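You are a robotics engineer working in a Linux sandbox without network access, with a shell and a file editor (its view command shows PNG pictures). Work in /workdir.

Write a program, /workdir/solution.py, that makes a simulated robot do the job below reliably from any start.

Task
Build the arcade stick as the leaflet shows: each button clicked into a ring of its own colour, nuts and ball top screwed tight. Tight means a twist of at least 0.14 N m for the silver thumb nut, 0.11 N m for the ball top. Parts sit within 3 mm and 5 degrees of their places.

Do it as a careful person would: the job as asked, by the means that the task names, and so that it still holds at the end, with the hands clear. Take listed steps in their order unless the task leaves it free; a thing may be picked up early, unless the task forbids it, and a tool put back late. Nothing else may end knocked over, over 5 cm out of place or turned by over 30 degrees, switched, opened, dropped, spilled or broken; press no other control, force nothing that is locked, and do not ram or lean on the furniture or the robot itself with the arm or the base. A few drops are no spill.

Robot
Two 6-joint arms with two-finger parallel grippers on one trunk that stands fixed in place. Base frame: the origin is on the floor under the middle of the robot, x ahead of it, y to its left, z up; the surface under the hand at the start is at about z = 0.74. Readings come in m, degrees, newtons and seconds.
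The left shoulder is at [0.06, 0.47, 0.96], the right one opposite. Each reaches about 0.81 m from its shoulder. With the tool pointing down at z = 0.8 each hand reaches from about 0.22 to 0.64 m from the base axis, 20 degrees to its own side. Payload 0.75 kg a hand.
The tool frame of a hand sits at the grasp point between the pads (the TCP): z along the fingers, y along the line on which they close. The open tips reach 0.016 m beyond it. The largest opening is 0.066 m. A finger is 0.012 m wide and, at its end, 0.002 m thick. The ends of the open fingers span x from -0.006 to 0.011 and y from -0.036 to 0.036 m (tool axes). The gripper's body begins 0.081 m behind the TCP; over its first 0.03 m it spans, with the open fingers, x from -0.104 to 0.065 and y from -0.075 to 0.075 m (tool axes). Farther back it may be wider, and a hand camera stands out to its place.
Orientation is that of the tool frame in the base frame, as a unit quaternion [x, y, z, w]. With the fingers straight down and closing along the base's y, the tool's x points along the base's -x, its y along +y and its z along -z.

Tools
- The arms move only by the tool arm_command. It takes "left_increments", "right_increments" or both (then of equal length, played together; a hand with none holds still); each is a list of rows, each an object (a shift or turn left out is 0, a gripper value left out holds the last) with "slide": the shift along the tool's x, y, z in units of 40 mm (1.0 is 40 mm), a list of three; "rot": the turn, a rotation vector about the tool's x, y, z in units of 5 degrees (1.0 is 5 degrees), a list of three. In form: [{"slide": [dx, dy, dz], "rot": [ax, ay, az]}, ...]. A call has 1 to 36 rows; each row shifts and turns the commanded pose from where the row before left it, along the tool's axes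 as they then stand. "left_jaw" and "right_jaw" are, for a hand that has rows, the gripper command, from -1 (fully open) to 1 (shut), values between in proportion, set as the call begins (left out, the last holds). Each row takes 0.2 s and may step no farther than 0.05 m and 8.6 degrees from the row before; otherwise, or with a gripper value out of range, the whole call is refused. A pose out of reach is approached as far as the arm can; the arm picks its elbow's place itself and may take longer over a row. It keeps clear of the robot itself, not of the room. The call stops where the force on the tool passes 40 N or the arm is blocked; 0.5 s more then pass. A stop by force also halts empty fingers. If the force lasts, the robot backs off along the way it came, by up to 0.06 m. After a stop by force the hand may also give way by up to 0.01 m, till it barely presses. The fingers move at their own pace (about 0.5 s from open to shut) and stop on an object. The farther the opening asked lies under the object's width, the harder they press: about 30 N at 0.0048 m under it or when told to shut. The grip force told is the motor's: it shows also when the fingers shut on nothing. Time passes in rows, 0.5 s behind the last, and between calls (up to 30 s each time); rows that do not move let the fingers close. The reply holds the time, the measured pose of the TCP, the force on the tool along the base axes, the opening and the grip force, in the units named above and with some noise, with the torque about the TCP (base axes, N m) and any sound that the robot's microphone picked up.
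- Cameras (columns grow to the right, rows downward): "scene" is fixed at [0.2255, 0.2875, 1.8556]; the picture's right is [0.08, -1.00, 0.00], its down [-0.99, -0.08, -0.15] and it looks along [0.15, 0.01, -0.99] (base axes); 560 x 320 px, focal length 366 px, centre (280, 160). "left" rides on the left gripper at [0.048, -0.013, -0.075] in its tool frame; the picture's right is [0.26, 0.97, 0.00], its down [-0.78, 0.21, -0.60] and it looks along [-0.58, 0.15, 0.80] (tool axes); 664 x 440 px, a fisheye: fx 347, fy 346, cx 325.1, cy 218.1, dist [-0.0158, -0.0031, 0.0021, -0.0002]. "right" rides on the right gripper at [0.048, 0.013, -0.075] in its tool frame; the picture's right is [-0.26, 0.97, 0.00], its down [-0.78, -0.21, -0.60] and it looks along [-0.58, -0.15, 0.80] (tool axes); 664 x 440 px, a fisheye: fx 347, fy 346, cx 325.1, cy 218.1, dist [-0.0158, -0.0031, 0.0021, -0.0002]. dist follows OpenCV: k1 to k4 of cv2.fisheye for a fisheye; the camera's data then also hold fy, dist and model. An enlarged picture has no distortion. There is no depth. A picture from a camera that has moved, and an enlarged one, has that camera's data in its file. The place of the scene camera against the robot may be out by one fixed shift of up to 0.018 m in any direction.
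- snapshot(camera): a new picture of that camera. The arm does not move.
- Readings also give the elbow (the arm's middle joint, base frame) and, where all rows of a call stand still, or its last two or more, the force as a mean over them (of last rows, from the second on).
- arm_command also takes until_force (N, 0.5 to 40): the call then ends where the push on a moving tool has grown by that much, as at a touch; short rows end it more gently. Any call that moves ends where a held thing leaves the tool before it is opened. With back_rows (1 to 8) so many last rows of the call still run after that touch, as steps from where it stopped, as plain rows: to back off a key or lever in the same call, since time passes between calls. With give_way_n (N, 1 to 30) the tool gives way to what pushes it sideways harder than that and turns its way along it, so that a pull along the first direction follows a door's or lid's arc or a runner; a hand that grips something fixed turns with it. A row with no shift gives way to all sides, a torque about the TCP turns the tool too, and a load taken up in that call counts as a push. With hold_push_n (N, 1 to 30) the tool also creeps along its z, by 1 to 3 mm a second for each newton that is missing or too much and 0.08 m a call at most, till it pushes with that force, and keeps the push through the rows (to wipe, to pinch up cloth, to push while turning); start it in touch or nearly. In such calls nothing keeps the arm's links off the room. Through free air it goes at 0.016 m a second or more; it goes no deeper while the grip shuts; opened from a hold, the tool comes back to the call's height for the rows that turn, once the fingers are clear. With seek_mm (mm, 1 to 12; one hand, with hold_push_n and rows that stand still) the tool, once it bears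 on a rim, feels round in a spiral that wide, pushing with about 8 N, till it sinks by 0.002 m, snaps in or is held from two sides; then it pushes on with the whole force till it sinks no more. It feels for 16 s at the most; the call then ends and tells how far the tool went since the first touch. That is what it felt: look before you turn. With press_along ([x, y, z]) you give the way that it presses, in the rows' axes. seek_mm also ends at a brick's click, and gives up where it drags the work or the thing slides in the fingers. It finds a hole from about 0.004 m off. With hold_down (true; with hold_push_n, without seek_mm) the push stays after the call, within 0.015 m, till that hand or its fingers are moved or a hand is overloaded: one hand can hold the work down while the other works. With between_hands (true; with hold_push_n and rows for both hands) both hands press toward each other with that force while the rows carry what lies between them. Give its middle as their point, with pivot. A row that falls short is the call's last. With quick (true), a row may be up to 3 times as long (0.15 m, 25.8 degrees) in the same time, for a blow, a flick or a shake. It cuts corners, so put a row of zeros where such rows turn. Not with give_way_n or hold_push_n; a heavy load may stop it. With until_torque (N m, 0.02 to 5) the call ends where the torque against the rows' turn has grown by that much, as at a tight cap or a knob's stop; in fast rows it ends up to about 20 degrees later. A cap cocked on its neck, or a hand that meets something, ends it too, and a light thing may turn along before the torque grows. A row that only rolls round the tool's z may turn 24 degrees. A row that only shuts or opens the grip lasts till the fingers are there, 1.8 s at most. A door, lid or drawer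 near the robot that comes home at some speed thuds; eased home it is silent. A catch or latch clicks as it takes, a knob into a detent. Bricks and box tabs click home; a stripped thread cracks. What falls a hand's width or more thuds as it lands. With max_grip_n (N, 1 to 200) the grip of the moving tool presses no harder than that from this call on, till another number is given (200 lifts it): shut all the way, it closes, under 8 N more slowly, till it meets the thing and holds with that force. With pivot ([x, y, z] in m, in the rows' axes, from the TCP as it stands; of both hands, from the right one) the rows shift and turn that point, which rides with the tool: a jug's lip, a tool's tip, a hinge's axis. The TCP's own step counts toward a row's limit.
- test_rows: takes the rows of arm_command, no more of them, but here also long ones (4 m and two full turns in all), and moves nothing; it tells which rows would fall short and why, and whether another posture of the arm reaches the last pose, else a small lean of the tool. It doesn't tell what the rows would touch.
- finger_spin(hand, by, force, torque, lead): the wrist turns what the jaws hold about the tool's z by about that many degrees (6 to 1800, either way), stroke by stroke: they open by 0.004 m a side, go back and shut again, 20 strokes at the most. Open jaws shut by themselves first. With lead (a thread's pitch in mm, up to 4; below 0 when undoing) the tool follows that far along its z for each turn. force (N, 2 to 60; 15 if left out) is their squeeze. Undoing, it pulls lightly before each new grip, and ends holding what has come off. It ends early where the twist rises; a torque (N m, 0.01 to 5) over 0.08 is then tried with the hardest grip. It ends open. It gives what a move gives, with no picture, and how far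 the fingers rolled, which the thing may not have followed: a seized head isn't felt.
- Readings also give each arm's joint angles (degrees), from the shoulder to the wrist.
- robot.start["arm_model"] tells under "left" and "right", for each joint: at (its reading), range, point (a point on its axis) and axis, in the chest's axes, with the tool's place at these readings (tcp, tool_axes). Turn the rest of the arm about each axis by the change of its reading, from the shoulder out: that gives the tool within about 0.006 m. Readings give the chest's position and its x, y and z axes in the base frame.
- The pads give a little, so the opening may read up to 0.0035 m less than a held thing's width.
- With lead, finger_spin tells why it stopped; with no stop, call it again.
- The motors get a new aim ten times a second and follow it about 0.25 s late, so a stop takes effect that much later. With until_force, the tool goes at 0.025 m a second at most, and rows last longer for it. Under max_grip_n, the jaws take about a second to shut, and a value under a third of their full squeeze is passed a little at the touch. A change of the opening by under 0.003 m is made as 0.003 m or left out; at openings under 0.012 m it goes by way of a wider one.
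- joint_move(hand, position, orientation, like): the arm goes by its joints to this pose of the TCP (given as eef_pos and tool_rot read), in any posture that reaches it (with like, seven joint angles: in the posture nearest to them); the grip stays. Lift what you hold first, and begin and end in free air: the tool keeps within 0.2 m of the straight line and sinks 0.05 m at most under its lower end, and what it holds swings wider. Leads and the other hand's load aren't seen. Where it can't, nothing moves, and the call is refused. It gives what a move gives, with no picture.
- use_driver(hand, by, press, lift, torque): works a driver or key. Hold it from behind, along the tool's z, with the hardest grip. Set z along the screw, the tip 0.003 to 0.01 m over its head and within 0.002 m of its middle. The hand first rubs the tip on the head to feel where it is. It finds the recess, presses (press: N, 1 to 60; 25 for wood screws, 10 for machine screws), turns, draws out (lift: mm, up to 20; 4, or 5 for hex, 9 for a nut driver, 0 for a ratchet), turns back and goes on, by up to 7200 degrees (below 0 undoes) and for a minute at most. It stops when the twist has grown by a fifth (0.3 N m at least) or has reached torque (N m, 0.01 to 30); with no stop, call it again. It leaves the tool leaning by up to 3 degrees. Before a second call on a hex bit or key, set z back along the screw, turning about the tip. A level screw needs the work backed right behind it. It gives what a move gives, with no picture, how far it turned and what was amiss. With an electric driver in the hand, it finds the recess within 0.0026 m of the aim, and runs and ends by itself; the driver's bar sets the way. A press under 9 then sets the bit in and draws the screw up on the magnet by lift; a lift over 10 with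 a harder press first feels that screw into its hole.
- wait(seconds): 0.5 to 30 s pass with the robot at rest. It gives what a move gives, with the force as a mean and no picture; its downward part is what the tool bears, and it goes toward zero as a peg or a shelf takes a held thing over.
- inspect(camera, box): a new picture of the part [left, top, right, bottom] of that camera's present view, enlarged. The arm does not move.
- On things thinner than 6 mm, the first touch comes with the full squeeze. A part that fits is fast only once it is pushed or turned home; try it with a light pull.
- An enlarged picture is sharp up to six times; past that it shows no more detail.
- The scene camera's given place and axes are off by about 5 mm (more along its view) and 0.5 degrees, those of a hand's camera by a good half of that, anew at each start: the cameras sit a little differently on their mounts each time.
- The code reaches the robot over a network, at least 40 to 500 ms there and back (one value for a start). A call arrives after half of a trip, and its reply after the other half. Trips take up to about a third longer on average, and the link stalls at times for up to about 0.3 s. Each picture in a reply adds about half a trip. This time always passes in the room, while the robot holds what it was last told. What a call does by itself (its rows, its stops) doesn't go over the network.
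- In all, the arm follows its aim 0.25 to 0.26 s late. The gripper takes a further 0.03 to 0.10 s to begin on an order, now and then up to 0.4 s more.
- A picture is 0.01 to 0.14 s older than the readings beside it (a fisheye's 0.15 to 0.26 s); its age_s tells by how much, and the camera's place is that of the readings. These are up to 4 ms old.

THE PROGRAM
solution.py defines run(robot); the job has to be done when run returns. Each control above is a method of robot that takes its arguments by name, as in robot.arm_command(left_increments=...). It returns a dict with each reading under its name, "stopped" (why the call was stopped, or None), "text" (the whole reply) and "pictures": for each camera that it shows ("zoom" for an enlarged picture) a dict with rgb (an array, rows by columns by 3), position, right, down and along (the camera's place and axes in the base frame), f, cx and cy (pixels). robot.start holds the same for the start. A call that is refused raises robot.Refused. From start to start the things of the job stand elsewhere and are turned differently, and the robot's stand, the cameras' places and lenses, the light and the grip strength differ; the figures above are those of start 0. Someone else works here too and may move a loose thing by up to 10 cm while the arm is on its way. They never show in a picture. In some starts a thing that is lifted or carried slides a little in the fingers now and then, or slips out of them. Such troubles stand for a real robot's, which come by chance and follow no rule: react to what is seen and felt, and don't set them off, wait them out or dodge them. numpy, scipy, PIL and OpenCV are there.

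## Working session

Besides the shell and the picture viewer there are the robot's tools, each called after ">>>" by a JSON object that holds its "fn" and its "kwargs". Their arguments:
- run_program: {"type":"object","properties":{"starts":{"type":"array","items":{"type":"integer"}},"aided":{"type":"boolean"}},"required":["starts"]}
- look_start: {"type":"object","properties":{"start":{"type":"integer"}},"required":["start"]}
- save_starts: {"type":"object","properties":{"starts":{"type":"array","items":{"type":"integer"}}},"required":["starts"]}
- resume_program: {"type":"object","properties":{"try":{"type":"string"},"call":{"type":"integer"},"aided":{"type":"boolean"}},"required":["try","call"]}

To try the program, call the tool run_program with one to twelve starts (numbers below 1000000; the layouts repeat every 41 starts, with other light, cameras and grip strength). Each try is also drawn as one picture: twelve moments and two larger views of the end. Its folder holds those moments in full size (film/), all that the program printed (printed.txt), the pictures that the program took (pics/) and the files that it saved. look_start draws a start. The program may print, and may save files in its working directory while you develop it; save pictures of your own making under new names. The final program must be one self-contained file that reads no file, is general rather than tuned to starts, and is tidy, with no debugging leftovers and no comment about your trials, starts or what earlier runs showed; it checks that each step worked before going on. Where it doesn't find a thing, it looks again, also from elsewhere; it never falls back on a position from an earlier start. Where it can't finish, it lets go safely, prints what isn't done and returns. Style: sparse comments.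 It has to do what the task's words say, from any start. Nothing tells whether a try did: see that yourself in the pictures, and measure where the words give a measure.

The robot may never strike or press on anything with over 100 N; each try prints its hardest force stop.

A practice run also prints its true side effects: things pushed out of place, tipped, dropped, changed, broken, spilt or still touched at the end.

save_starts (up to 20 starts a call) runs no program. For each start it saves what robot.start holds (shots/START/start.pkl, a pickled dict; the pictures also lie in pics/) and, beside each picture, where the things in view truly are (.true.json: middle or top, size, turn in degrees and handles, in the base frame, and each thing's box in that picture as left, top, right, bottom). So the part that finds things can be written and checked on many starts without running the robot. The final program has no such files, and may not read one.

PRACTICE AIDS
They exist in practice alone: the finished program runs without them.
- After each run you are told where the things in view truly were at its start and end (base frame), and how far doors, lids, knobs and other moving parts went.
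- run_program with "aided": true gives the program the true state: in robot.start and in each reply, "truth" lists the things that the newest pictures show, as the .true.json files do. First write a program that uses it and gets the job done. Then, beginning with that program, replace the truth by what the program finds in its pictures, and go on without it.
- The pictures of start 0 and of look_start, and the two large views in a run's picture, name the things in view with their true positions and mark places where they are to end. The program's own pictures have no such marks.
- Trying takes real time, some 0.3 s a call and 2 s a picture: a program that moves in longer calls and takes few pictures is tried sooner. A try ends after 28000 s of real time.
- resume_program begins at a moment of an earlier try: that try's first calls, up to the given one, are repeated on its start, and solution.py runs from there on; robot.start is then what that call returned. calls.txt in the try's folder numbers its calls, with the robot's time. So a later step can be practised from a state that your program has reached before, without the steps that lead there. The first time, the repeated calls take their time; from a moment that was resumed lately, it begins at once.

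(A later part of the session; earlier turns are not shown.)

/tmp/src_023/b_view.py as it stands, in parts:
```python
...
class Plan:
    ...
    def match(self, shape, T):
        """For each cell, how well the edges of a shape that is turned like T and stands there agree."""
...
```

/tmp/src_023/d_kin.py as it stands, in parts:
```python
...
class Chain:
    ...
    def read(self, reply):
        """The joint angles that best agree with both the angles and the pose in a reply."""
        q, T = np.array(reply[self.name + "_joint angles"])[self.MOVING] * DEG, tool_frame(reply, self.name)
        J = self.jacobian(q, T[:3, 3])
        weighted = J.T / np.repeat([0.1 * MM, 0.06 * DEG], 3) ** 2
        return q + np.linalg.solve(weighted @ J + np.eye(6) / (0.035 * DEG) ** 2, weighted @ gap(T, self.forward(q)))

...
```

View /workdir/pics/v.png

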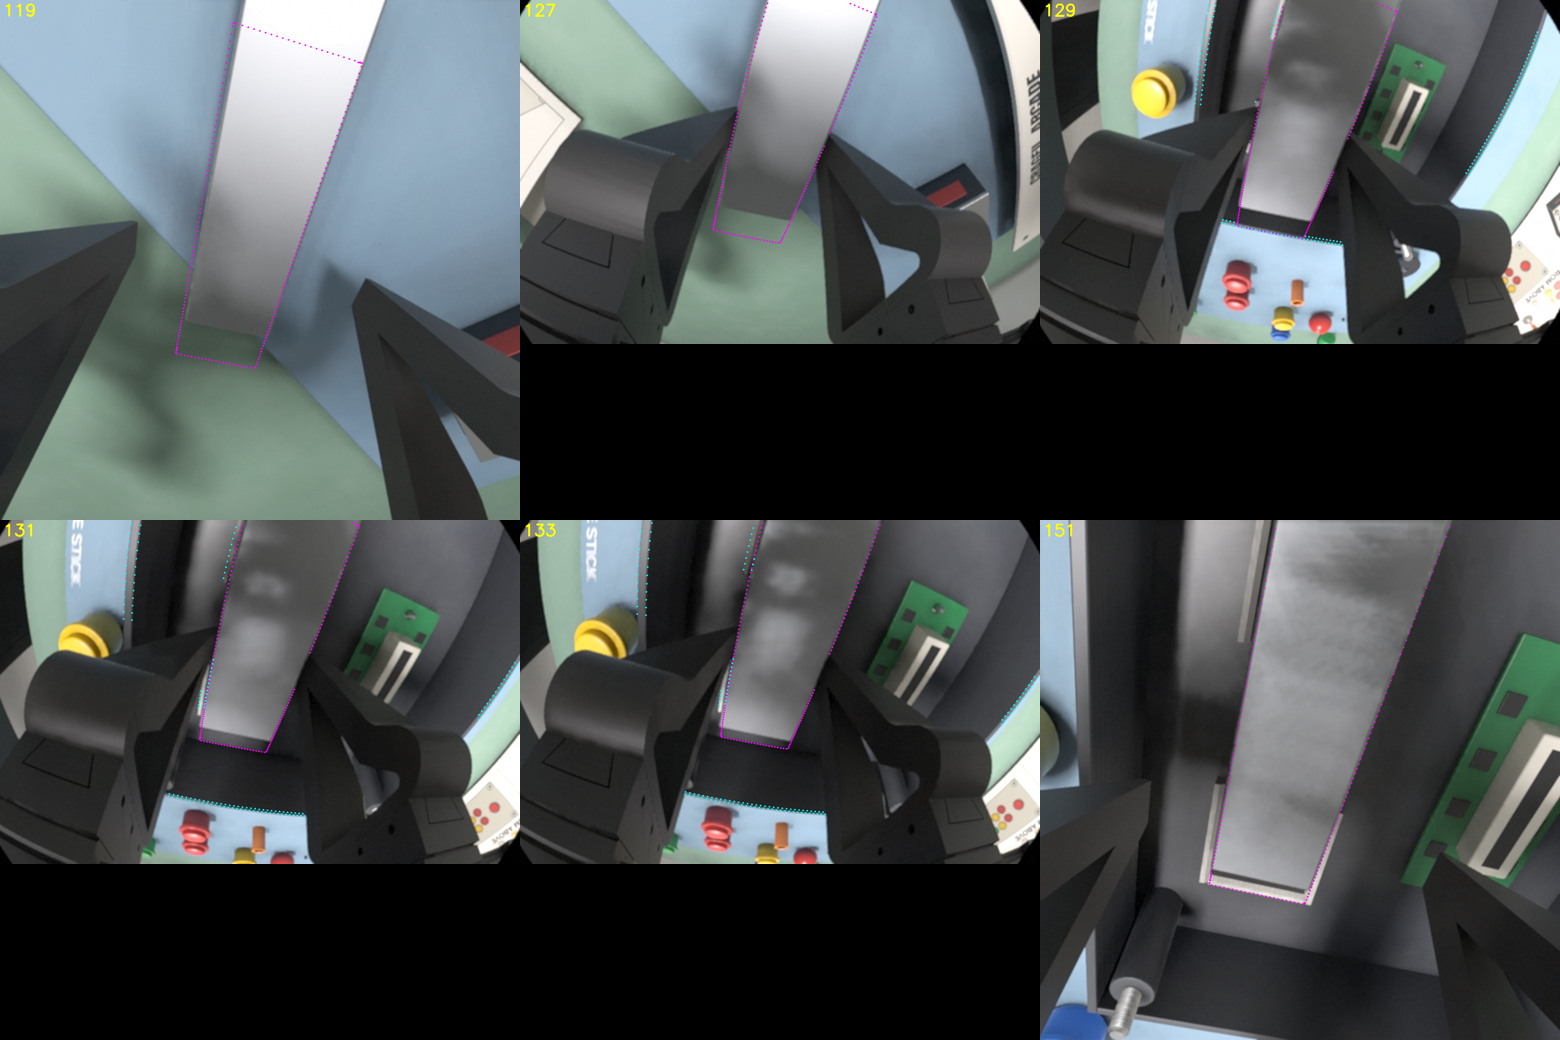

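```bash
cd /workdir; for n in 5 3 6; do echo "--- $n"; awk '/===== the weight/,/===== the lever/' runs/025_start$n/log.txt | grep -v "sink\|track\|tap\|survey\|patch\|ident\|width\|hoist\|checkp" | cut -c1-130 | head -42; done
```

```text
--- 5
 155  230s ===== the weight at (-33, -40) mm in the case
 155  230s route weight left [0. 0. 0.] [0.592 0.367 0.741] [0.409 0.241 0.752] 2.099
 157  235s measure weight 0.60/198 [ 0.7 -2.3  2.6 -0.1 -0.1 -0.3] pic157
 163  241s grasp [-0.2  0.1 -0.9  0.2 -0.1 -0. ] opening 0.046 lift 1.2
 172  253s grip weight 0.64/168 [-1.  -0.3  2.5 -0.1 -0.   0. ] pic172
 174  256s grip weight 0.60/167 [ 0.4  0.8 -0.8 -1.2  0.6 -0.3] pic174
 176  258s grip weight 0.68/167 [-0.1 -0.8 -0.7 -0.9  0.1  0.1] pic176
 178  260s grip weight 0.69/164 [ 0.1 -1.  -0.4  0.4 -0.2  0.1] pic178
 188  272s measure weight 0.65/191 [ 0.1  2.   1.2  2.9 -0.2 -0.1] pic188
 188  272s ===== the lever unit at (0, 78) mm in the case
--- 3
 119  195s ===== the weight at (-33, -40) mm in the case
 119  195s route drag [-12. -30.   3.] [0.     0.     0.0118] [0.609 0.113 0.735] 6.369
 121  200s measure weight 0.41/238 [-2.2  5.2  7.7  0.1  0.1  0.1] pic121
 131  211s grasp [ 1.3  2.4 -0.7 -0.4  0.4  0. ] opening 0.046 lift -10.9
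 132  213s drag 25 [0.609 0.131 0.765] [0.547 0.363 0.765] 0.6585 0.5
 133  219s dragged [-13.  -28.6   4.7   0.1   1.2  -2.7] 0.0338
 137  225s route weight left [0. 0. 0.] [0.535 0.326 0.745] [0.408 0.041 0.753] 6.205
 139  228s measure weight 0.67/163 [-10.7  -2.4  -0.1  -0.6  -0.4   3.9] pic139
 142  230s measure weight 0.76/237 [-3.6  5.5  0.7 -0.4 -0.1 -0.1] pic142
 147  236s grasp [ 0.5 -0.2 -0.7 -0.2  0.1 -0.2] opening 0.046 lift 1.4
 150  240s grip weight 0.66/219 [-0.8  1.3  0.4 -0.8 -0.8 -0.5] pic150
 152  247s grip weight 0.54/221 [ 0.3 -0.3 -0.2  0.2 -0.   0.2] pic152
 154  251s grip weight 0.51/225 [-0.2 -1.8  0.1  1.6  0.1  1. ] pic154
 156  255s grip weight 0.56/228 [ 0.1 -0.2 -0.4 -0.2  0.1 -0.1] pic156
the weight did not go in; trying again
 220  321s TROUBLE <run_path>.Trouble: the weight did not go in
 224  332s grip weight 0.64/235 [ 1.5 -0.7 -1.   1.9  1.8  0.1] pic224
 232  346s route weight left [0. 0. 0.] [0.554 0.43  0.747] [0.4   0.042 0.753] 5.845
 234  350s measure weight 0.76/186 [-2.6  1.7 -2.1 -0.8 -0.4 -0.8] pic234
 242  359s grasp [-0.6  0.5 -1.2  0.2  0.2 -0.3] opening 0.046 lift 0.7
 245  363s grip weight 0.63/223 [-0.3  0.6  0.7 -0.4 -0.6 -0.4] pic245
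 247  370s grip weight 0.56/229 [ 0.3 -0.6 -0.5  0.2 -0.1  0.2] pic247
 249  373s grip weight 0.58/234 [-0.2 -1.8  0.3  1.9  0.1  0.8] pic249
 251  375s grip weight 0.61/231 [ 0.3 -1.2 -0.6  0.3  0.1  0.1] pic251
 285  414s measure weight 0.63/272 [ 0.   2.8 -1.7  1.1  0.4 -0.1] pic285
 285  414s ===== the lever unit at (0, 78) mm in the case
--- 6
 152  305s ===== the weight at (-33, -40) mm in the case
 152  305s route drag [  0. -30.   0.] [0.   0.   0.01] [0.6   0.099 0.743] 4.856
 154  311s measure weight 0.56/239 [-1.3  0.1  4.   0.2 -0.1  0. ] pic154
 162  321s grasp [ 0.2 -0.1  1.2  0.2 -0.4  0. ] opening 0.046 lift -1.9
 163  323s drag 31 [0.596 0.102 0.77 ] [0.55  0.372 0.77 ] 0.65 0.5
 164  331s dragged [-0.9 -1.3 -3.6  0.2 -0.3 -0.7] 0.0337
 168  337s route weight left [0. 0. 0.] [0.551 0.366 0.743] [0.405 0.138 0.753] 1.195
 170  339s measure weight 0.64/239 [ 4.2 -8.9  2.  -0.4 -0.  -0.8] pic170
 178  348s grasp [ 0.1 -1.  -0.8 -0.   0.5 -0.2] opening 0.046 lift -1.9
 181  352s grip weight 0.57/159 [-0.2  0.8  0.2 -1.4 -0.7 -0.4] pic181
 183  359s grip weight 0.56/158 [ 0.3  0.5  0.8  0.8 -0.1 -0.1] pic183
 185  361s grip weight 0.57/160 [ 0.  -1.8 -0.9  0.1 -0.3  0.5] pic185
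 187  364s grip weight 0.60/160 [ 0.1 -2.1 -0.2  1.9 -0.3  0.6] pic187
 206  385s measure weight 0.64/165 [ 1.   6.5  1.5 -1.9 -0.1  0.1] pic206
the weight is not on its seat; trying again
 206  385s TROUBLE <run_path>.Trouble: the weight is not on its seat
 212  395s route weight left [0. 0. 0.] [0.406 0.145 0.754] [0.405 0.138 0.753] 2.474
 214  399s measure weight 0.56/188 [-0.  -0.1 -0.8  0.2 -0.1 -0.2] pic214
 224  410s grasp [-0.9  0.4 -0.5 -0.1 -0.3 -0.1] opening 0.046 lift -1.5
 227  414s grip weight 0.61/185 [ 0.1 -1.9  1.6  4.2  0.2 -0.6] pic227
 229  417s grip weight 0.55/180 [ 0.3 -0.1 -0.6 -0.2 -0.4 -0.2] pic229
 231  420s grip weight 0.61/184 [-0.1  0.1  0.3 -0.2  0.3  0.1] pic231
 233  422s grip weight 0.52/185 [-0.2 -0.1  0.4  0.5 -0.1  0.2] pic233
 245  439s measure weight 0.62/201 [-0.  -0.1  0.1 -0.  -0.1 -0.2] pic245
 245  439s ===== the lever unit at (0, 78) mm in the case
```

```bash
cd /workdir; sed -n 140,356p src/b_view.py
```

```text
    def __init__(self, pitch=2.0, skin=0.15):
        self.pitch, self.skin = pitch, skin * MM
        self.solids, self.rounds, self.balls = [], [], []
        self.grooves = np.zeros((0, 10))
        self.samples = np.zeros((0, 11))

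    def add(self, points, tangents, outward, polarity, rounded=0):
        block = np.zeros((len(points), 11))
        block[:, :3], block[:, 3:6], block[:, 6:9], block[:, 9:] = points * MM, tangents, outward, (polarity, rounded)
        self.samples = np.vstack([self.samples, block])
        return self

    def line(self, a, b, outward=(0, 0, 0), polarity=0):
        a, b = np.array(a, float), np.array(b, float)
        count = max(1, round(norm(b - a) / self.pitch))
        return self.add(a + np.outer((np.arange(count) + 0.5) / count, b - a), unit(b - a), outward, polarity)

    def rect(self, x, y, z, polarity=0):
        for side, out in enumerate((-1, 1)):
            self.line((x[side], y[0], z), (x[side], y[1], z), (out, 0, 0), polarity)
            self.line((x[0], y[side], z), (x[1], y[side], z), (0, out, 0), polarity)
        return self

    def block(self, x, y, z):
        self.solids.append(Hull(grid(x, y, z)))
        return self

    def box(self, x, y, z, foot=True):
        for a, b in itertools.product(x, y):
            self.line((a, b, z[0]), (a, b, z[1]))
        if foot:
            self.rect(x, y, z[0])
        return self.rect(x, y, z[1]).block(x, y, z)

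    def circle(self, radius, z, at=(0, 0), polarity=0, rounded=0):
        out = ring(max(12, round(2 * np.pi * radius / self.pitch)))
        return self.add(out * radius + (*at, z), np.cross(UP, out), out, polarity, rounded)

    def cylinder(self, radius, z, at=(0, 0), rims=(0, 1), rounded=False):
        self.solids.append(Hull(np.vstack([ring(24) * radius + (*at, h) for h in z])))
        self.rounds.append((radius * MM, np.array(z) * MM, np.array([*at, 0]) * MM))
        for end in rims:
            self.circle(radius, z[end], at, rounded=rounded * (2 * end - 1))
        return self

    def knurl(self, radius, z, count):
        """Grooves along a cylinder, which show where they face the eye."""
        self.grooves = np.array([[*(out * radius + h * UP) * MM, *UP, *out, 0]
                                 for out in ring(count) for h in np.linspace(*z, 10)])
        return self

    def ball(self, radius, z):
        self.balls.append((radius * MM, z * MM * UP))
        self.solids.append(Hull(np.vstack([(ring(12) * np.cos(a) + np.sin(a) * UP) * radius + z * UP
                                           for a in np.linspace(-1.4, 1.4, 7)])))
        return self

    def hides(self, eye, P):
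        hidden = np.zeros(len(P), bool)
        for solid in self.solids:
            hidden |= solid.hides(eye, P, self.skin)
        return hidden

    def outline(self, eye):
        """The edge samples that an eye at this place can see."""
        sight, rounded = eye - self.samples[:, :3], self.samples[:, 10]
        rim = (rounded * sight[:, 2] > 0) != (np.sum(sight * self.samples[:, 6:9], 1) > 0)
        facing = np.sum(unit(eye - self.grooves[:, :3]) * self.grooves[:, 6:9], 1) > 0.7
        parts = [self.samples[rim | (rounded == 0), :10], self.grooves[facing]]
        for radius, z, at in self.rounds:
            flat = (eye - at) * [1, 1, 0]
            count = max(2, round((z[1] - z[0]) / MM / self.pitch))
            share = (np.arange(count) + 0.5) / count
            cosine = radius / max(norm(flat), 1e-6)
            for side in (-1, 1) if abs(cosine) < 0.9 else ():
                out = rot_z(side * np.arccos(cosine)) @ unit(flat)
                points = at + out * radius + np.outer(z[0] + share * (z[1] - z[0]), UP)
                parts.append(np.c_[points, np.tile([*UP, *out, 0], (count, 1))])
        for radius, at in self.balls:
            towards, sine = unit(eye - at), radius / norm(eye - at)
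            out = ring(round(2 * np.pi * radius / MM / self.pitch)) @ swing(UP, towards).T
            points = at + radius * (sine * towards + np.sqrt(1 - sine ** 2) * out)
            parts.append(np.c_[points, np.cross(towards, out), out, np.zeros(len(out))])
        samples = np.vstack(parts)
        samples = samples[~self.hides(eye, samples[:, :3])]
        if not len(self.grooves):
            return samples
        cells = np.round(unit(samples[:, :3] - eye) @ swing(UP, -unit(eye))[:, :2] * norm(eye) / (self.pitch * MM))
        return samples[np.unique(cells @ [1, 4096], return_index=True)[1]]


class Fit:
    """A shape's fitted place, what the picture told about it, and the share of its edges found."""

    def __init__(self, T, information=None, score=0.0, count=0):
        self.T, self.score, self.count = T, score, count
        self.information = np.zeros((6, 6)) if information is None else information


def visible_edges(view, shape, T):
    samples = shape.outline(apply(inv(T), view.eye))
    samples = samples[view.sees(apply(T, samples[:, :3]))]
    P = apply(T, samples[:, :3])
    uv = view.project(P)
    tangent = view.project(P + 1e-4 * samples[:, 3:6] @ T[:3, :3].T) - uv
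    normal = unit(tangent[:, ::-1] * [1, -1])
    outward = np.sum((view.project(P + 1e-4 * samples[:, 6:9] @ T[:3, :3].T) - uv) * normal, 1)
    return samples[:, :3], uv, normal, samples[:, 9] * np.sign(outward)


def fit_shape(view, shape, T, covariance, reach, prior=None):
    """Moves a shape from T onto the picture's edges, searching `reach` metres to either side."""
    prior = T if prior is None else prior
    stiffness = np.linalg.inv(covariance)
    scale = view.scale(T[:3, 3])
    noise = max(0.6, 0.12 * MM * scale)
    reach, finest = reach * scale, 4 * noise
    reaches = [max(reach * 0.6 ** k, finest) for k in range(max(0, int(np.log(reach / finest) / 0.51)) + 3)]
    for reach in reaches:
        points, uv, normal, polarity = visible_edges(view, shape, T)
        if len(points) < 8:
            return Fit(T)
        offsets, contrast = view.edges_across(uv, normal, reach, polarity)
        trust = np.clip((contrast - 0.06) / 0.35, 0, 1) * (0.5 + 0.5 * contrast / (contrast.max(1, keepdims=True) + 1e-6))
        rows = np.arange(len(points))
        for width in (0.6 * reach, 0.4 * reach, 0.3 * reach):
            P = apply(T, points)
            now = view.project(P)
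            misses = offsets - np.sum((now - uv) * normal, 1)[:, None]
            weights = trust / (1 + (misses / width) ** 2) ** 2
            pick = weights.argmax(1)
            miss, weight = misses[rows, pick], weights[rows, pick]
            slope = np.stack([np.sum((view.project(P + 1e-5 * e) - now) * normal, 1) for e in np.eye(3)], 1) / 1e-5
            J = np.c_[slope, np.cross(P - T[:3, 3], slope)]
            weighted = J.T * weight / (width ** 2 * max(1.0, len(points) / 60))
            information = weighted @ J
            T = nudged(T, np.linalg.solve(information + stiffness, weighted @ miss - stiffness @ gap(T, prior)))
    return Fit(T, information, float(weight.mean()), len(points))


def best_fit(view, shape, starts, covariance, reach, good=0.7, tries=8):
    """The best fit from any of the starts, shaken out of near misses along its least certain directions."""
    def merit(fit):
        return fit.score * np.sqrt(fit.count)

    best, prior = max(((fit_shape(view, shape, T, covariance, reach), T) for T in starts), key=lambda f: merit(f[0]))
    random, points = np.random.default_rng(0), shape.samples[::7, :3]
    for _ in range(tries if len(points) else 0):
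        if best.score > good or not best.count:
            break
        step = np.linalg.cholesky(np.linalg.inv(best.information + np.linalg.inv(covariance))) @ random.normal(size=6)
        moves = view.project(apply(nudged(best.T, step), points)) - view.project(apply(best.T, points))
        size = np.sqrt(np.mean(moves ** 2) * 2) / view.scale(best.T[:3, 3])
        shaken = nudged(best.T, step * min(reach, 0.004) * 0.75 / size)
        best = max(best, fit_shape(view, shape, shaken, covariance, min(reach, 0.004), prior), key=merit)
    return best


class Plan:
    """A picture laid flat on the level of a point, `half` metres to each side, for template searches."""

    def __init__(self, view, middle, half, grain):
        self.view, self.grain = view, grain
        self.shape = tuple(2 * np.ceil(np.broadcast_to(half, 2) / grain).astype(int) + 1)
        self.origin = middle - np.r_[np.array(self.shape) // 2 * grain, 0]
        self.points = self.origin + grain * np.stack([*np.indices(self.shape), np.zeros(self.shape)], -1)
        self.rgb = view.sample(view.project(self.points), 0.5 * grain * view.scale(middle))
        coarse = self.points[::3, ::3]
        seen = view.sees(coarse.reshape(-1, 3)).reshape(coarse.shape[:2]).astype(np.uint8)
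        self.seen = cv2.erode(cv2.resize(seen, self.shape[::-1], interpolation=cv2.INTER_NEAREST), np.ones((5, 5))) > 0
        self.responses = None

    def flatten(self, P):
        """Where points seem to lie on the level."""
        rays = P - self.view.eye
        return self.view.eye + rays * (self.origin[2] - self.view.eye[2]) / np.minimum(rays[:, 2:], -0.01)

    def silhouette(self, shape, T):
        mask = np.zeros(self.shape, np.uint8)
        for solid in shape.solids:
            cells = (self.flatten(apply(T, solid.corners)) - self.origin)[:, 1::-1] / self.grain
            cv2.fillConvexPoly(mask, cv2.convexHull(np.round(cells).astype(np.int32)), 1)
        return mask > 0

    def edge_responses(self):
        if self.responses is None:
            dx, dy = np.gradient(cv2.GaussianBlur(np.sqrt(self.rgb + 6), (0, 0), 0.8), axis=(0, 1))
            across = np.array([np.linalg.norm(dx * c + dy * s, axis=-1) for c, s, _ in ring(16)[:8]], np.float32)
            strength = np.clip((2 * across - 2.5 * np.roll(across, 4, 0) - 0.08) / 0.5, 0, 1)
            strength = np.array([cv2.GaussianBlur(cv2.dilate(s, np.ones((3, 3))), (0, 0), 0.8) for s in strength])
            self.responses = (strength - 0.5 * strength.mean(0)) * self.seen
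        return self.responses

    def match(self, shape, T):
        """For each cell, how well the edges of a shape that is turned like T and stands there agree."""
        samples = shape.outline(apply(inv(T), self.view.eye))
        samples = samples[::len(samples) // 250 + 1]
        a, b = (self.flatten(apply(T, samples[:, :3] + d * samples[:, 3:6])) for d in (0, 1e-4))
        bins = np.round(np.arctan2(b[:, 0] - a[:, 0], a[:, 1] - b[:, 1]) * 8 / np.pi).astype(int) % 8
        cells = np.round((a - T[:3, 3])[:, :2] / self.grain).astype(int)
        responses, total = self.edge_responses(), np.zeros(self.shape, np.float32)
        rows, columns = self.shape
        for k, (i, j) in zip(bins.tolist(), np.clip(cells, (-rows, -columns), self.shape).tolist()):
            total[max(-i, 0):rows - max(i, 0), max(-j, 0):columns - max(j, 0)] += (
                responses[k, max(i, 0):rows + min(i, 0), max(j, 0):columns + min(j, 0)])
        return total / len(cells)

    def best_places(self, shape, poses, span, count=3):
        """The best few of the poses, each shifted on the level by up to `span`."""
        found = []
        for T in poses:
            score = self.match(shape, T)
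            score[np.linalg.norm(self.points[..., :2] - T[:2, 3], axis=-1) > span] = 0
            peaks = np.argwhere((score >= cv2.dilate(score, np.ones((7, 7)))) & (score > 0.6 * score.max()))
            found += [(score[i, j], frame([*self.points[i, j, :2], T[2, 3]], T[:3, :3])) for i, j in peaks]
        return [T for _, T in sorted(found, key=lambda item: -item[0])[:count]]
```

```bash
cd /workdir; python3 dev/show.py 025_start5 172 174 178 188 025_start3/150 152 154 156 025_start6/181 183 187 206 -c 4 -s 480 2>&1 | tail -2
```

```text
(no output)
```

View /workdir/pics/v.png

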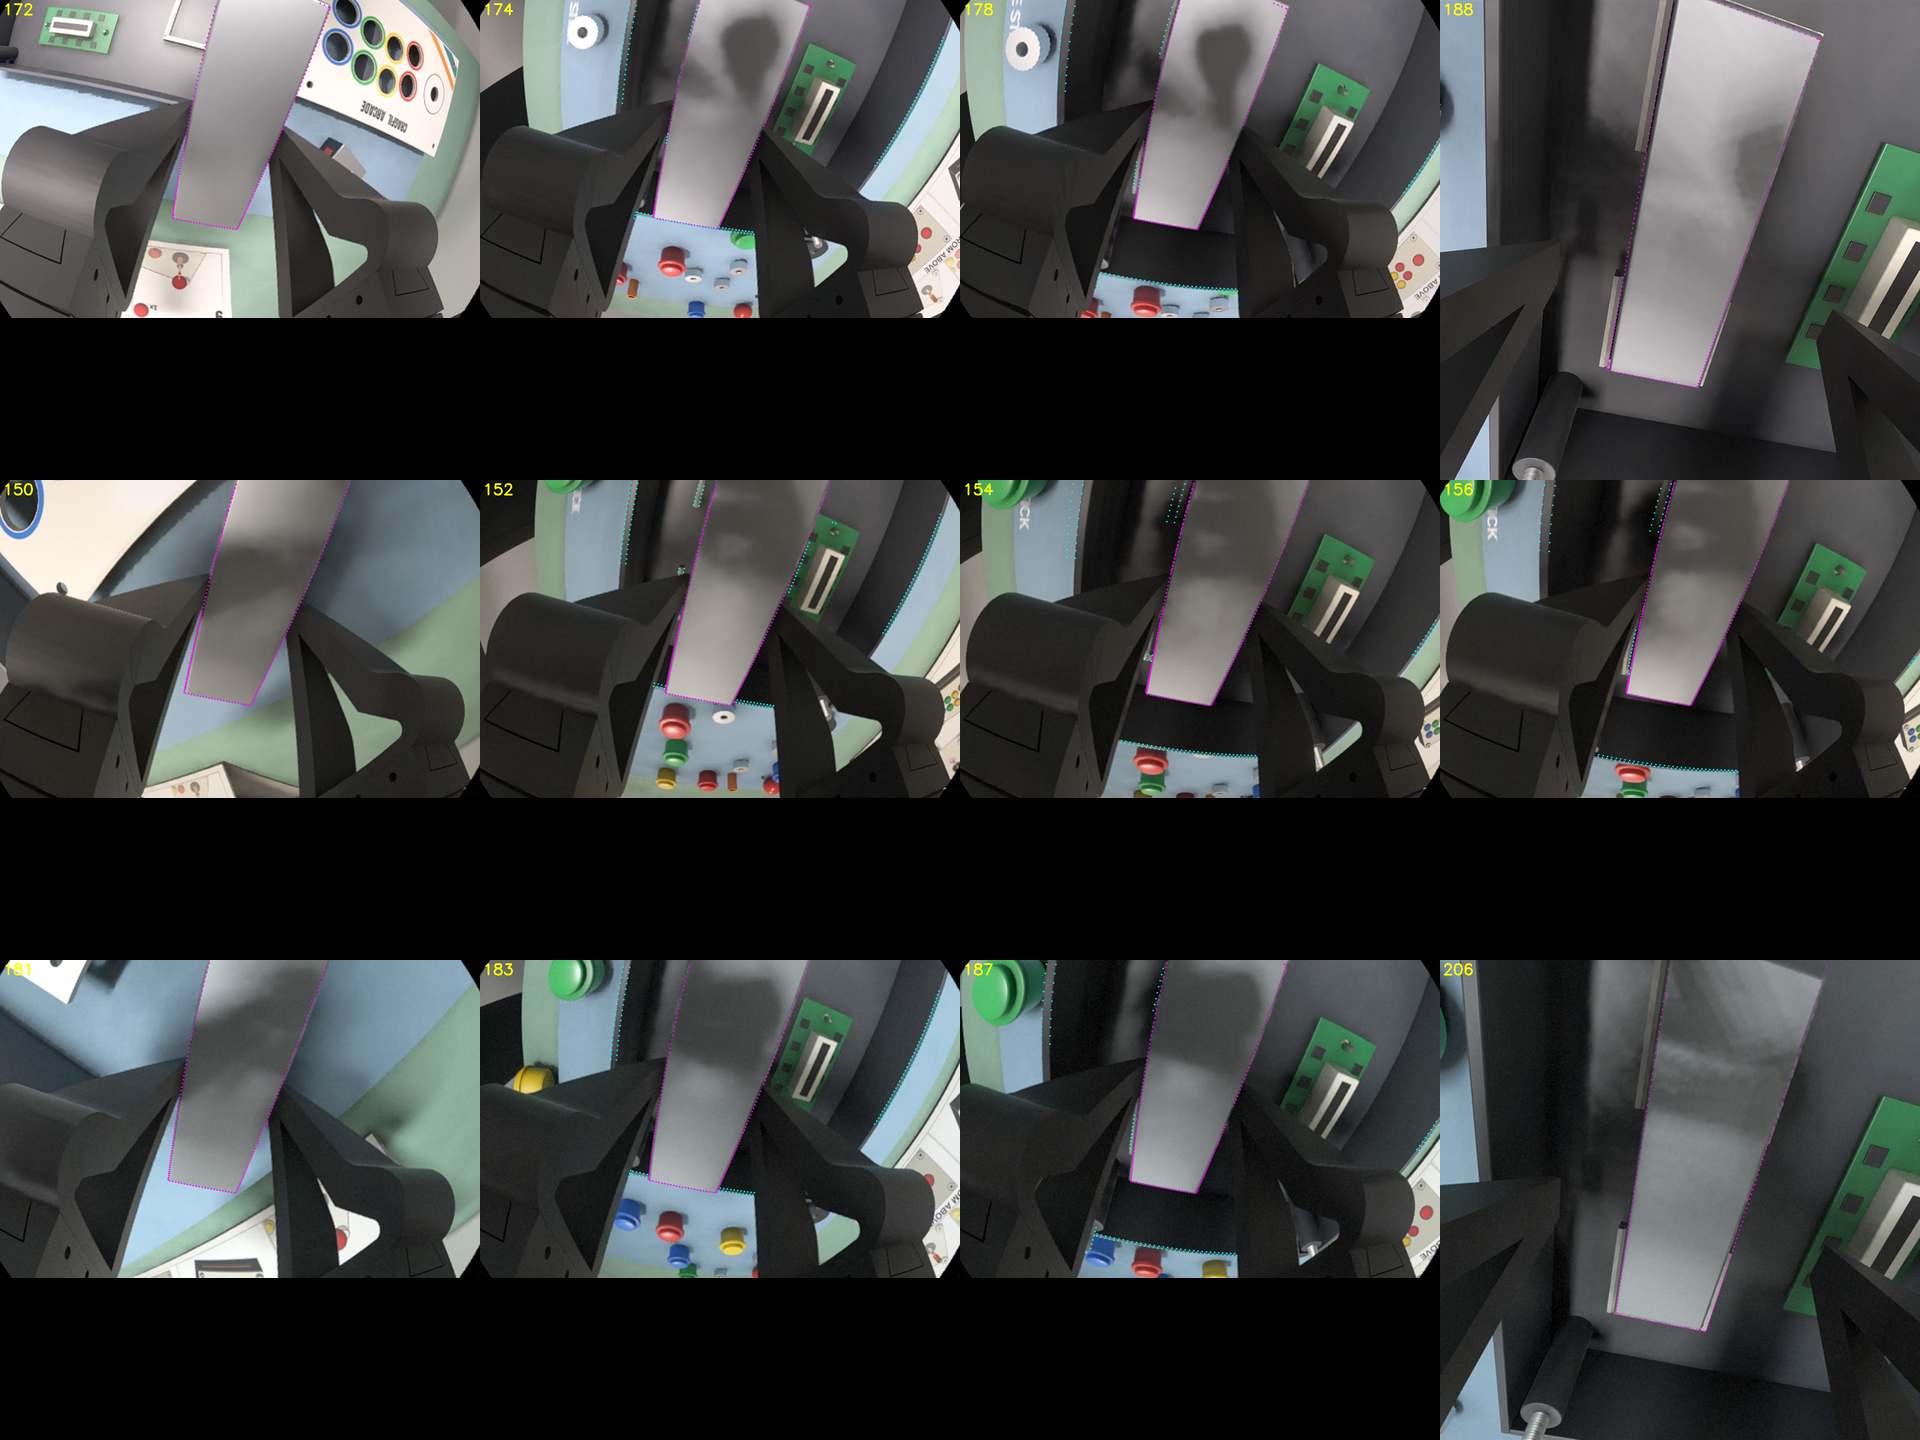

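```bash
cd /workdir; awk '$1>=156 && $1<=176' runs/025_start3/log.txt | cut -c1-120 | head -30; echo; for n in 13 18; do echo "--- $n"; awk '/===== the weight/,/===== the lever/' runs/025_start$n/log.txt | grep -v "sink\|track\|tap\|survey\|ident\|width\|hoist\|checkp\|trying" | cut -c1-130 | head -16; done
```

```text
 156  255s grip weight 0.56/228 [ 0.1 -0.2 -0.4 -0.2  0.1 -0.1] pic156
 156  255s track left 0.43/121 [ 0.1  0.   0.4 -0.   0.1 -0. ] pic156
 160  260s tap [-0. -0.] [ 0.1867 -0.4184]
 160  260s    sink [ 1.5 -2.1 12.  -0.8 -0.4  0. ] 2.1
 161  262s    sink [ 0.  -0.6  5.7 -0.3 -0.   0. ] 6.2
 163  263s tap [-0.3  0.3] [-0.105   0.1426]
 163  263s    sink [ 1.4 -1.7 11.5 -0.7 -0.2 -0.1] 0.6
 164  265s    sink [-0.5  0.6  5.6 -0.   0.2  0. ] 6.5
 166  266s tap [-0.   0.9] [-0.6309  1.0355]
 166  266s    sink [ 0.6 -1.4 11.5 -0.4 -0.1 -0. ] 1.3
 167  268s    sink [ 0.1 -0.3  6.8 -0.  -0.   0. ] 2.9
 168  269s    sink [-0.1  0.4  4.8  0.2  0.1  0. ] 7
 173  274s tap [ 1.2 -0.3] [ 1.3537 -1.1074]
 173  274s    sink [ 1.6 -2.7 12.1 -1.  -0.7  0. ] 0.9
 174  275s    sink [-0.8  0.9  4.9 -0.1  0.   0.1] 7.9

--- 13
 195  276s ===== the weight at (-33, -40) mm in the case
 195  276s route drag [  0. -20.   0.] [0.   0.   0.01] [0.582 0.132 0.744] 7.071
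 197  282s measure weight 0.32/189 [-13.8  -0.1   4.1   0.   -0.    0.1] pic197
 199  282s patch [0.566 0.144 0.747] girth 19.0 None hidden 0.25 -> weight
 199  282s TROUBLE <run_path>.Trouble: the weight is not where it was
 205  299s TROUBLE <run_path>.Trouble: the weight cannot be brought to its place
 211  306s TROUBLE <run_path>.Trouble: the weight cannot be brought to its place
 217  313s TROUBLE <run_path>.Trouble: the weight cannot be brought to its place
 223  319s TROUBLE <run_path>.Trouble: the weight cannot be brought to its place
 229  326s TROUBLE <run_path>.Trouble: the weight cannot be brought to its place
 235  333s TROUBLE <run_path>.Trouble: the weight cannot be brought to its place
 241  340s TROUBLE <run_path>.Trouble: the weight cannot be brought to its place
 247  347s GIVE UP too many tries for the weight at (-33, -40) mm in the case
--- 18
 176  312s ===== the weight at (-33, -40) mm in the case
 176  312s TROUBLE <run_path>.Trouble: the weight cannot be brought to its place
 182  322s TROUBLE <run_path>.Trouble: the weight cannot be brought to its place
 188  329s TROUBLE <run_path>.Trouble: the weight cannot be brought to its place
 194  337s TROUBLE <run_path>.Trouble: the weight cannot be brought to its place
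 200  345s TROUBLE <run_path>.Trouble: the weight cannot be brought to its place
 206  353s TROUBLE <run_path>.Trouble: the weight cannot be brought to its place
 212  360s TROUBLE <run_path>.Trouble: the weight cannot be brought to its place
 218  368s TROUBLE <run_path>.Trouble: the weight cannot be brought to its place
 224  376s GIVE UP too many tries for the weight at (-33, -40) mm in the case
```

```bash
cd /workdir; for n in 17 ; do echo "--- $n"; awk '/===== the ball/,0' runs/025_start$n/log.txt | grep -v "survey\|ident\|hoist\|checkp\|trying" | awk '/  turn/{c++; if(c%12!=1 && $7<0.07) next} {print}' | cut -c1-130 | head -90; done
```

```text
--- 17
 297  481s ===== the ball top at (0, 78) mm in the case
 297  481s route ball top right [  0. -10.   0.] [ 0.535 -0.112  0.75 ] [0.33  0.038 0.746] relay 49 4.666
 300  491s measure ball top 0.77/134 [ 0.3 -0.3 -3.6 -0.   0.  -0. ] pic300
 305  497s grasp [ 0.6  0.3 -0.1  0.2  0.  -0.2] opening 0.0462 lift 0.6
 306  499s width 0.0334
 308  501s grip ball top 0.71/127 [ 1.   1.  -2.2 -1.3  1.4 -0. ] pic308
 310  506s grip ball top 0.57/126 [-0.2 -0.2  0.8  0.2 -0.3 -0. ] pic310
 316  516s route ball top left [0. 0. 0.] [0.33  0.039 0.746] [0.441 0.355 0.84 ] 9.307e-08
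 319  523s measure ball top 0.83/134 [ 0.2  1.   1.4 -0.   0.  -0. ] pic319
 327  532s grasp [ 0.  -0.9  0.9 -0.2  0.7 -0.1] opening 0.0462 lift -1.8
 328  534s width 0.0334
 330  536s grip ball top 0.36/127 [-0.2  0.3 -1.4 -0.4 -0.1  0. ] pic330
 333  541s grip ball top 0.40/125 [-0.5  0.1 -1.9  0.  -0.7  0. ] pic333
 333  541s track left 0.67/415 [-0.9 -0.4  0.2  0.1  0.  -0. ] pic333
 334  541s grip ball top 0.41/125 [-0.2  0.  -2.2 -0.1 -0.5  0. ] pic334
 334  541s track left 0.67/415 [-0.  0. -0.  0.  0. -0.] pic334
 336  544s grip ball top 0.46/124 [-0.8  0.1 -1.5  0.1 -0.9  0. ] pic336
 336  544s track left 0.67/371 [ 0.   0.   0.3  0.  -0.  -0. ] pic336
 338  546s tap [-0. -0.] [-0.5309 -0.1576]
 338  546s    sink [ 0.3 -0.4  8.  -0.5 -0.1  0.2] -0.5
 339  548s    sink [ 0.7 -0.5  4.4 -0.5  0.1  0.2] 0.8
 340  549s    sink [ 0.6  0.5  2.6 -0.3  0.3  0.3] 4.8
 341  550s   turn 16 twist 0.015 lag 0.39 drift 0.2 z 27.5 width 33.4 lift 8.3
 342  551s   turn 32 twist 0.006 lag 0.40 drift 0.3 z 27.4 width 33.4 lift 7.9
 343  552s   turn 48 twist 0.024 lag 0.31 drift 0.5 z 27.4 width 33.4 lift 7.6
 344  553s   turn 64 twist 0.023 lag 0.02 drift 0.9 z 27.6 width 33.4 lift 7.0
 345  554s   turn 80 twist 0.081 lag 0.31 drift 1.6 z 27.1 width 33.4 lift 8.5
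 346  555s   turn 96 twist 0.015 lag 0.50 drift 1.7 z 27.0 width 33.4 lift 9.1
 347  556s   turn 112 twist 0.060 lag 0.47 drift 1.6 z 27.1 width 33.4 lift 8.6
 348  557s   turn 128 twist 0.027 lag 0.29 drift 1.6 z 26.9 width 33.4 lift 9.3
 349  558s   turn 144 twist 0.015 lag 0.30 drift 1.8 z 26.8 width 33.4 lift 7.8
 350  559s   turn 160 twist -0.007 lag 0.30 drift 1.4 z 26.8 width 33.4 lift 9.7
 355  565s track left 0.64/758 [-0.1 -0.3  0.7 -0.   0.  -0.1] pic355
 356  565s measure ball top 0.75/134 [ 0.8 -0.3  1.1  0.   0.  -0. ] pic356
 358  572s track left 0.66/692 [ 0.1 -0.3  0.6 -0.   0.   0. ] pic358
 361  577s   turn 176 twist 0.029 lag 0.32 drift 0.2 z 24.3 width 32.6 lift 8.3
 362  578s   turn 192 twist 0.051 lag 0.49 drift 0.2 z 24.2 width 32.6 lift 5.4
 363  579s   turn 208 twist 0.037 lag 0.51 drift 0.2 z 24.2 width 32.6 lift 7.3
 364  580s   turn 224 twist 0.037 lag 0.40 drift 0.4 z 24.2 width 32.6 lift 6.1
 365  581s   turn 240 twist 0.011 lag 0.30 drift 0.6 z 24.1 width 32.6 lift 7.1
 366  582s   turn 256 twist 0.010 lag 0.88 drift 0.6 z 24.1 width 32.6 lift 5.4
 367  583s   turn 272 twist 0.025 lag 0.72 drift 0.7 z 24.0 width 32.6 lift 6.8
 368  584s   turn 288 twist 0.020 lag 0.70 drift 0.8 z 24.0 width 32.6 lift 4.9
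 369  585s   turn 304 twist 0.020 lag 0.53 drift 1.0 z 24.0 width 32.6 lift 4.4
 370  586s   turn 320 twist 0.033 lag 0.61 drift 1.1 z 24.0 width 32.6 lift 4.4
 371  587s   turn 336 twist -0.010 lag 0.51 drift 1.2 z 23.8 width 32.6 lift 4.3
 372  588s   turn 352 twist -0.001 lag 0.71 drift 1.3 z 23.8 width 32.6 lift 4.6
 373  589s   turn 368 twist 0.051 lag 0.70 drift 1.2 z 23.7 width 32.6 lift 6.1
 374  590s   turn 384 twist 0.025 lag 0.69 drift 1.2 z 23.7 width 32.6 lift 6.7
 375  591s   turn 400 twist 0.058 lag 0.48 drift 1.2 z 23.6 width 32.6 lift 7.0
 376  592s   turn 416 twist 0.039 lag 0.60 drift 1.2 z 23.5 width 32.6 lift 9.9
 377  593s   turn 432 twist 0.055 lag 0.60 drift 1.2 z 23.5 width 32.6 lift 7.0
 378  594s   turn 448 twist 0.042 lag 0.90 drift 1.2 z 23.4 width 32.6 lift 7.9
 379  595s   turn 464 twist 0.017 lag 0.90 drift 1.2 z 23.4 width 32.6 lift 6.5
 380  596s   turn 480 twist 0.024 lag 0.62 drift 0.9 z 23.4 width 32.6 lift 7.3
 384  602s track left 0.66/611 [-0.   0.2  0.5 -0.   0.  -0.1] pic384
 387  606s   turn 496 twist 0.062 lag 0.69 drift 0.4 z 23.0 width 33.4 lift 4.7
 388  607s   turn 512 twist 0.035 lag 0.60 drift 0.5 z 22.9 width 33.4 lift 4.6
 389  608s   turn 528 twist 0.008 lag 0.60 drift 0.6 z 22.9 width 33.4 lift 4.8
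 390  609s   turn 544 twist 0.046 lag 0.78 drift 0.6 z 22.9 width 33.4 lift 4.7
 391  610s   turn 560 twist 0.016 lag 0.67 drift 0.6 z 22.9 width 33.4 lift 5.7
 392  611s   turn 576 twist 0.025 lag 0.80 drift 0.7 z 22.9 width 33.4 lift 5.1
 393  612s   turn 592 twist 0.016 lag 0.49 drift 1.3 z 23.2 width 33.4 lift 4.1
 394  613s   turn 608 twist 0.016 lag 0.50 drift 1.7 z 23.2 width 33.4 lift 4.9
 395  614s   turn 624 twist 0.043 lag 0.41 drift 1.8 z 23.1 width 33.4 lift 4.7
 396  615s   turn 640 twist 0.013 lag 0.40 drift 1.7 z 23.1 width 33.4 lift 4.8
 397  616s   turn 656 twist 0.005 lag 0.31 drift 1.7 z 23.1 width 33.4 lift 4.3
 398  617s   turn 672 twist 0.066 lag 0.37 drift 1.6 z 23.0 width 33.4 lift 5.2
 399  618s   turn 688 twist 0.017 lag 0.60 drift 1.7 z 23.1 width 33.4 lift 4.5
 400  619s   turn 704 twist 0.012 lag 0.70 drift 1.5 z 22.9 width 33.4 lift 3.5
 401  620s   turn 720 twist 0.058 lag 0.49 drift 1.4 z 22.7 width 33.4 lift 3.9
 402  622s   turn 736 twist 0.045 lag 0.48 drift 1.2 z 22.5 width 33.4 lift 4.4
 403  622s   turn 752 twist 0.068 lag 0.71 drift 1.1 z 22.4 width 33.4 lift 2.1
 404  624s   turn 768 twist 0.039 lag 0.50 drift 1.2 z 22.4 width 33.4 lift 2.5
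 405  624s   turn 784 twist 0.028 lag 0.38 drift 1.2 z 22.4 width 33.4 lift 1.8
 406  626s   turn 800 twist 0.033 lag 0.51 drift 1.1 z 22.3 width 33.4 lift 3.8
 410  632s track left 0.65/576 [-0.3  0.   0.6  0.   0.  -0.1] pic410
 413  636s   turn 816 twist 0.063 lag 0.19 drift 0.1 z 22.3 width 33.1 lift 4.8
 414  637s   turn 832 twist 0.051 lag 0.41 drift 0.2 z 22.2 width 33.1 lift 6.8
 415  638s   turn 848 twist 0.038 lag 0.22 drift 0.2 z 22.2 width 33.1 lift 7.3
 416  639s   turn 864 twist 0.030 lag 0.30 drift 0.2 z 22.2 width 33.1 lift 7.2
 417  640s   turn 880 twist 0.025 lag 0.11 drift 0.4 z 22.2 width 33.1 lift 6.9
 418  641s   turn 896 twist 0.072 lag 0.30 drift 0.4 z 22.3 width 33.1 lift 8.5
 419  642s   turn 912 twist 0.048 lag 0.01 drift 0.6 z 22.3 width 33.1 lift 9.2
 420  644s   turn 928 twist -0.027 lag 0.02 drift 0.9 z 22.4 width 33.1 lift 8.6
 421  644s   turn 944 twist 0.066 lag 0.50 drift 1.1 z 22.4 width 33.1 lift 8.8
 422  646s   turn 960 twist 0.039 lag 0.32 drift 1.7 z 22.3 width 33.1 lift 6.2
 423  646s   turn 976 twist 0.015 lag 0.23 drift 1.8 z 22.2 width 33.1 lift 7.0
 424  648s   turn 992 twist 0.002 lag 0.09 drift 1.9 z 22.2 width 33.1 lift 8.5
 425  648s   turn 1008 twist -0.008 lag 0.02 drift 1.7 z 22.2 width 33.1 lift 7.3
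```

```bash
cd /workdir; cat > dev/turns.py <<'E'
"""turns.py RUN [kind]: one line per screwed part"""
import sys,re,glob
for d in sorted(glob.glob('/workdir/runs/'+sys.argv[1]+'*')):
    for sec in open(d+'/log.txt').read().split('=====')[1:]:
        if not re.match(' the (%s)'%(sys.argv[2] if len(sys.argv)>2 else 'nut|ball'),sec): continue
        T=[l.split() for l in sec.split('\n') if '  turn ' in l]
        if not T: continue
        sinks=re.findall(r'sink \[.*?\]',sec); ms=re.findall(r'measure \D*(\S+ \[.*?\])',sec)
        h=re.split(r'[\s\[\]]+',sinks[-1])[3] if sinks else ''
        print(d.split('/')[-1],sec[5:8],'taps',sec.count(' tap '),'h',h,'deg',T[-1][3],'strokes',sec.count(' track ')-5,'tw',' '.join(t[5][1:5] if t[5][0]=='0' else t[5][:4] for t in T[-7:]),'z',T[-1][11],'w',T[-1][13],'|',ms[-1][:28],'TROUBLE'*('TROUBLE' in sec))
E
python3 dev/turns.py 025; for n in 5 6 8 12 17; do awk '/===== the ball/,0' runs/025_start$n/log.txt | grep "grip\|measure" | awk '{printf "%s:%s ", substr($3,1,1), $6}'; echo; done; grep -h -v "  turn\|track\|stops so far" runs/025_start17/log.txt | tail -4 | cut -c1-150
```

```text
025_start12 bal taps 1 h 1.2 deg 2163 strokes 7 tw .033 .106 .118 .150 .178 .179 .218 z 17.4 w 32.9 | 0.73/134 [-1.2  0.   1.7 -0. 
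025_start17 bal taps 1 h 2.6 deg 2162 strokes 7 tw .052 .025 .119 .133 .151 .176 .185 z 18.3 w 32.4 | 0.73/134 [-0.8 -1.3  1.8  0. 
025_start5 bal taps 1 h 1.4 deg 2165 strokes 7 tw .049 .018 .017 -0.0 .048 .179 .210 z 17.6 w 33.3 | 0.73/134 [-0.7 -1.6  2.1  0. 
025_start6 bal taps 1 h 1.7 deg 2164 strokes 7 tw .051 .044 .026 .034 .046 .177 .258 z 16.4 w 33.3 | 0.71/134 [-1.4 -0.3  1.8  0. 
025_start8 bal taps 1 h 1.6 deg 2158 strokes 7 tw .055 .066 .020 .040 .099 .207 .257 z 17.1 w 32.6 | 0.63/134 [-1.5 -1.   1.5  0. 
m:0.83/134 g:0.65/123 g:0.71/122 m:0.91/134 g:0.63/121 g:0.68/119 g:0.67/119 g:0.65/119 m:0.82/134 m:0.73/134 
m:0.79/134 g:0.69/123 g:0.66/116 m:0.85/134 g:0.43/118 g:0.52/119 g:0.55/119 g:0.53/119 m:0.81/134 m:0.71/134 
m:0.59/134 g:0.58/127 g:0.59/123 m:0.58/134 g:0.50/125 g:0.51/122 g:0.51/122 g:0.58/122 m:0.74/134 m:0.63/134 
m:0.81/134 g:0.60/128 g:0.58/128 m:0.76/134 g:0.60/121 g:0.47/120 g:0.43/119 g:0.55/119 m:0.73/134 m:0.73/134 
m:0.77/134 g:0.71/127 g:0.57/126 m:0.83/134 g:0.36/127 g:0.40/125 g:0.41/125 g:0.46/124 m:0.75/134 m:0.73/134 
 340  549s    sink [ 0.6  0.5  2.6 -0.3  0.3  0.3] 4.8
 356  565s measure ball top 0.75/134 [ 0.8 -0.3  1.1  0.   0.  -0. ] pic356
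 527  768s measure ball top 0.73/134 [-0.8 -1.3  1.8  0.  -0.  -0. ] pic527
 527  768s checkpoint 527
```

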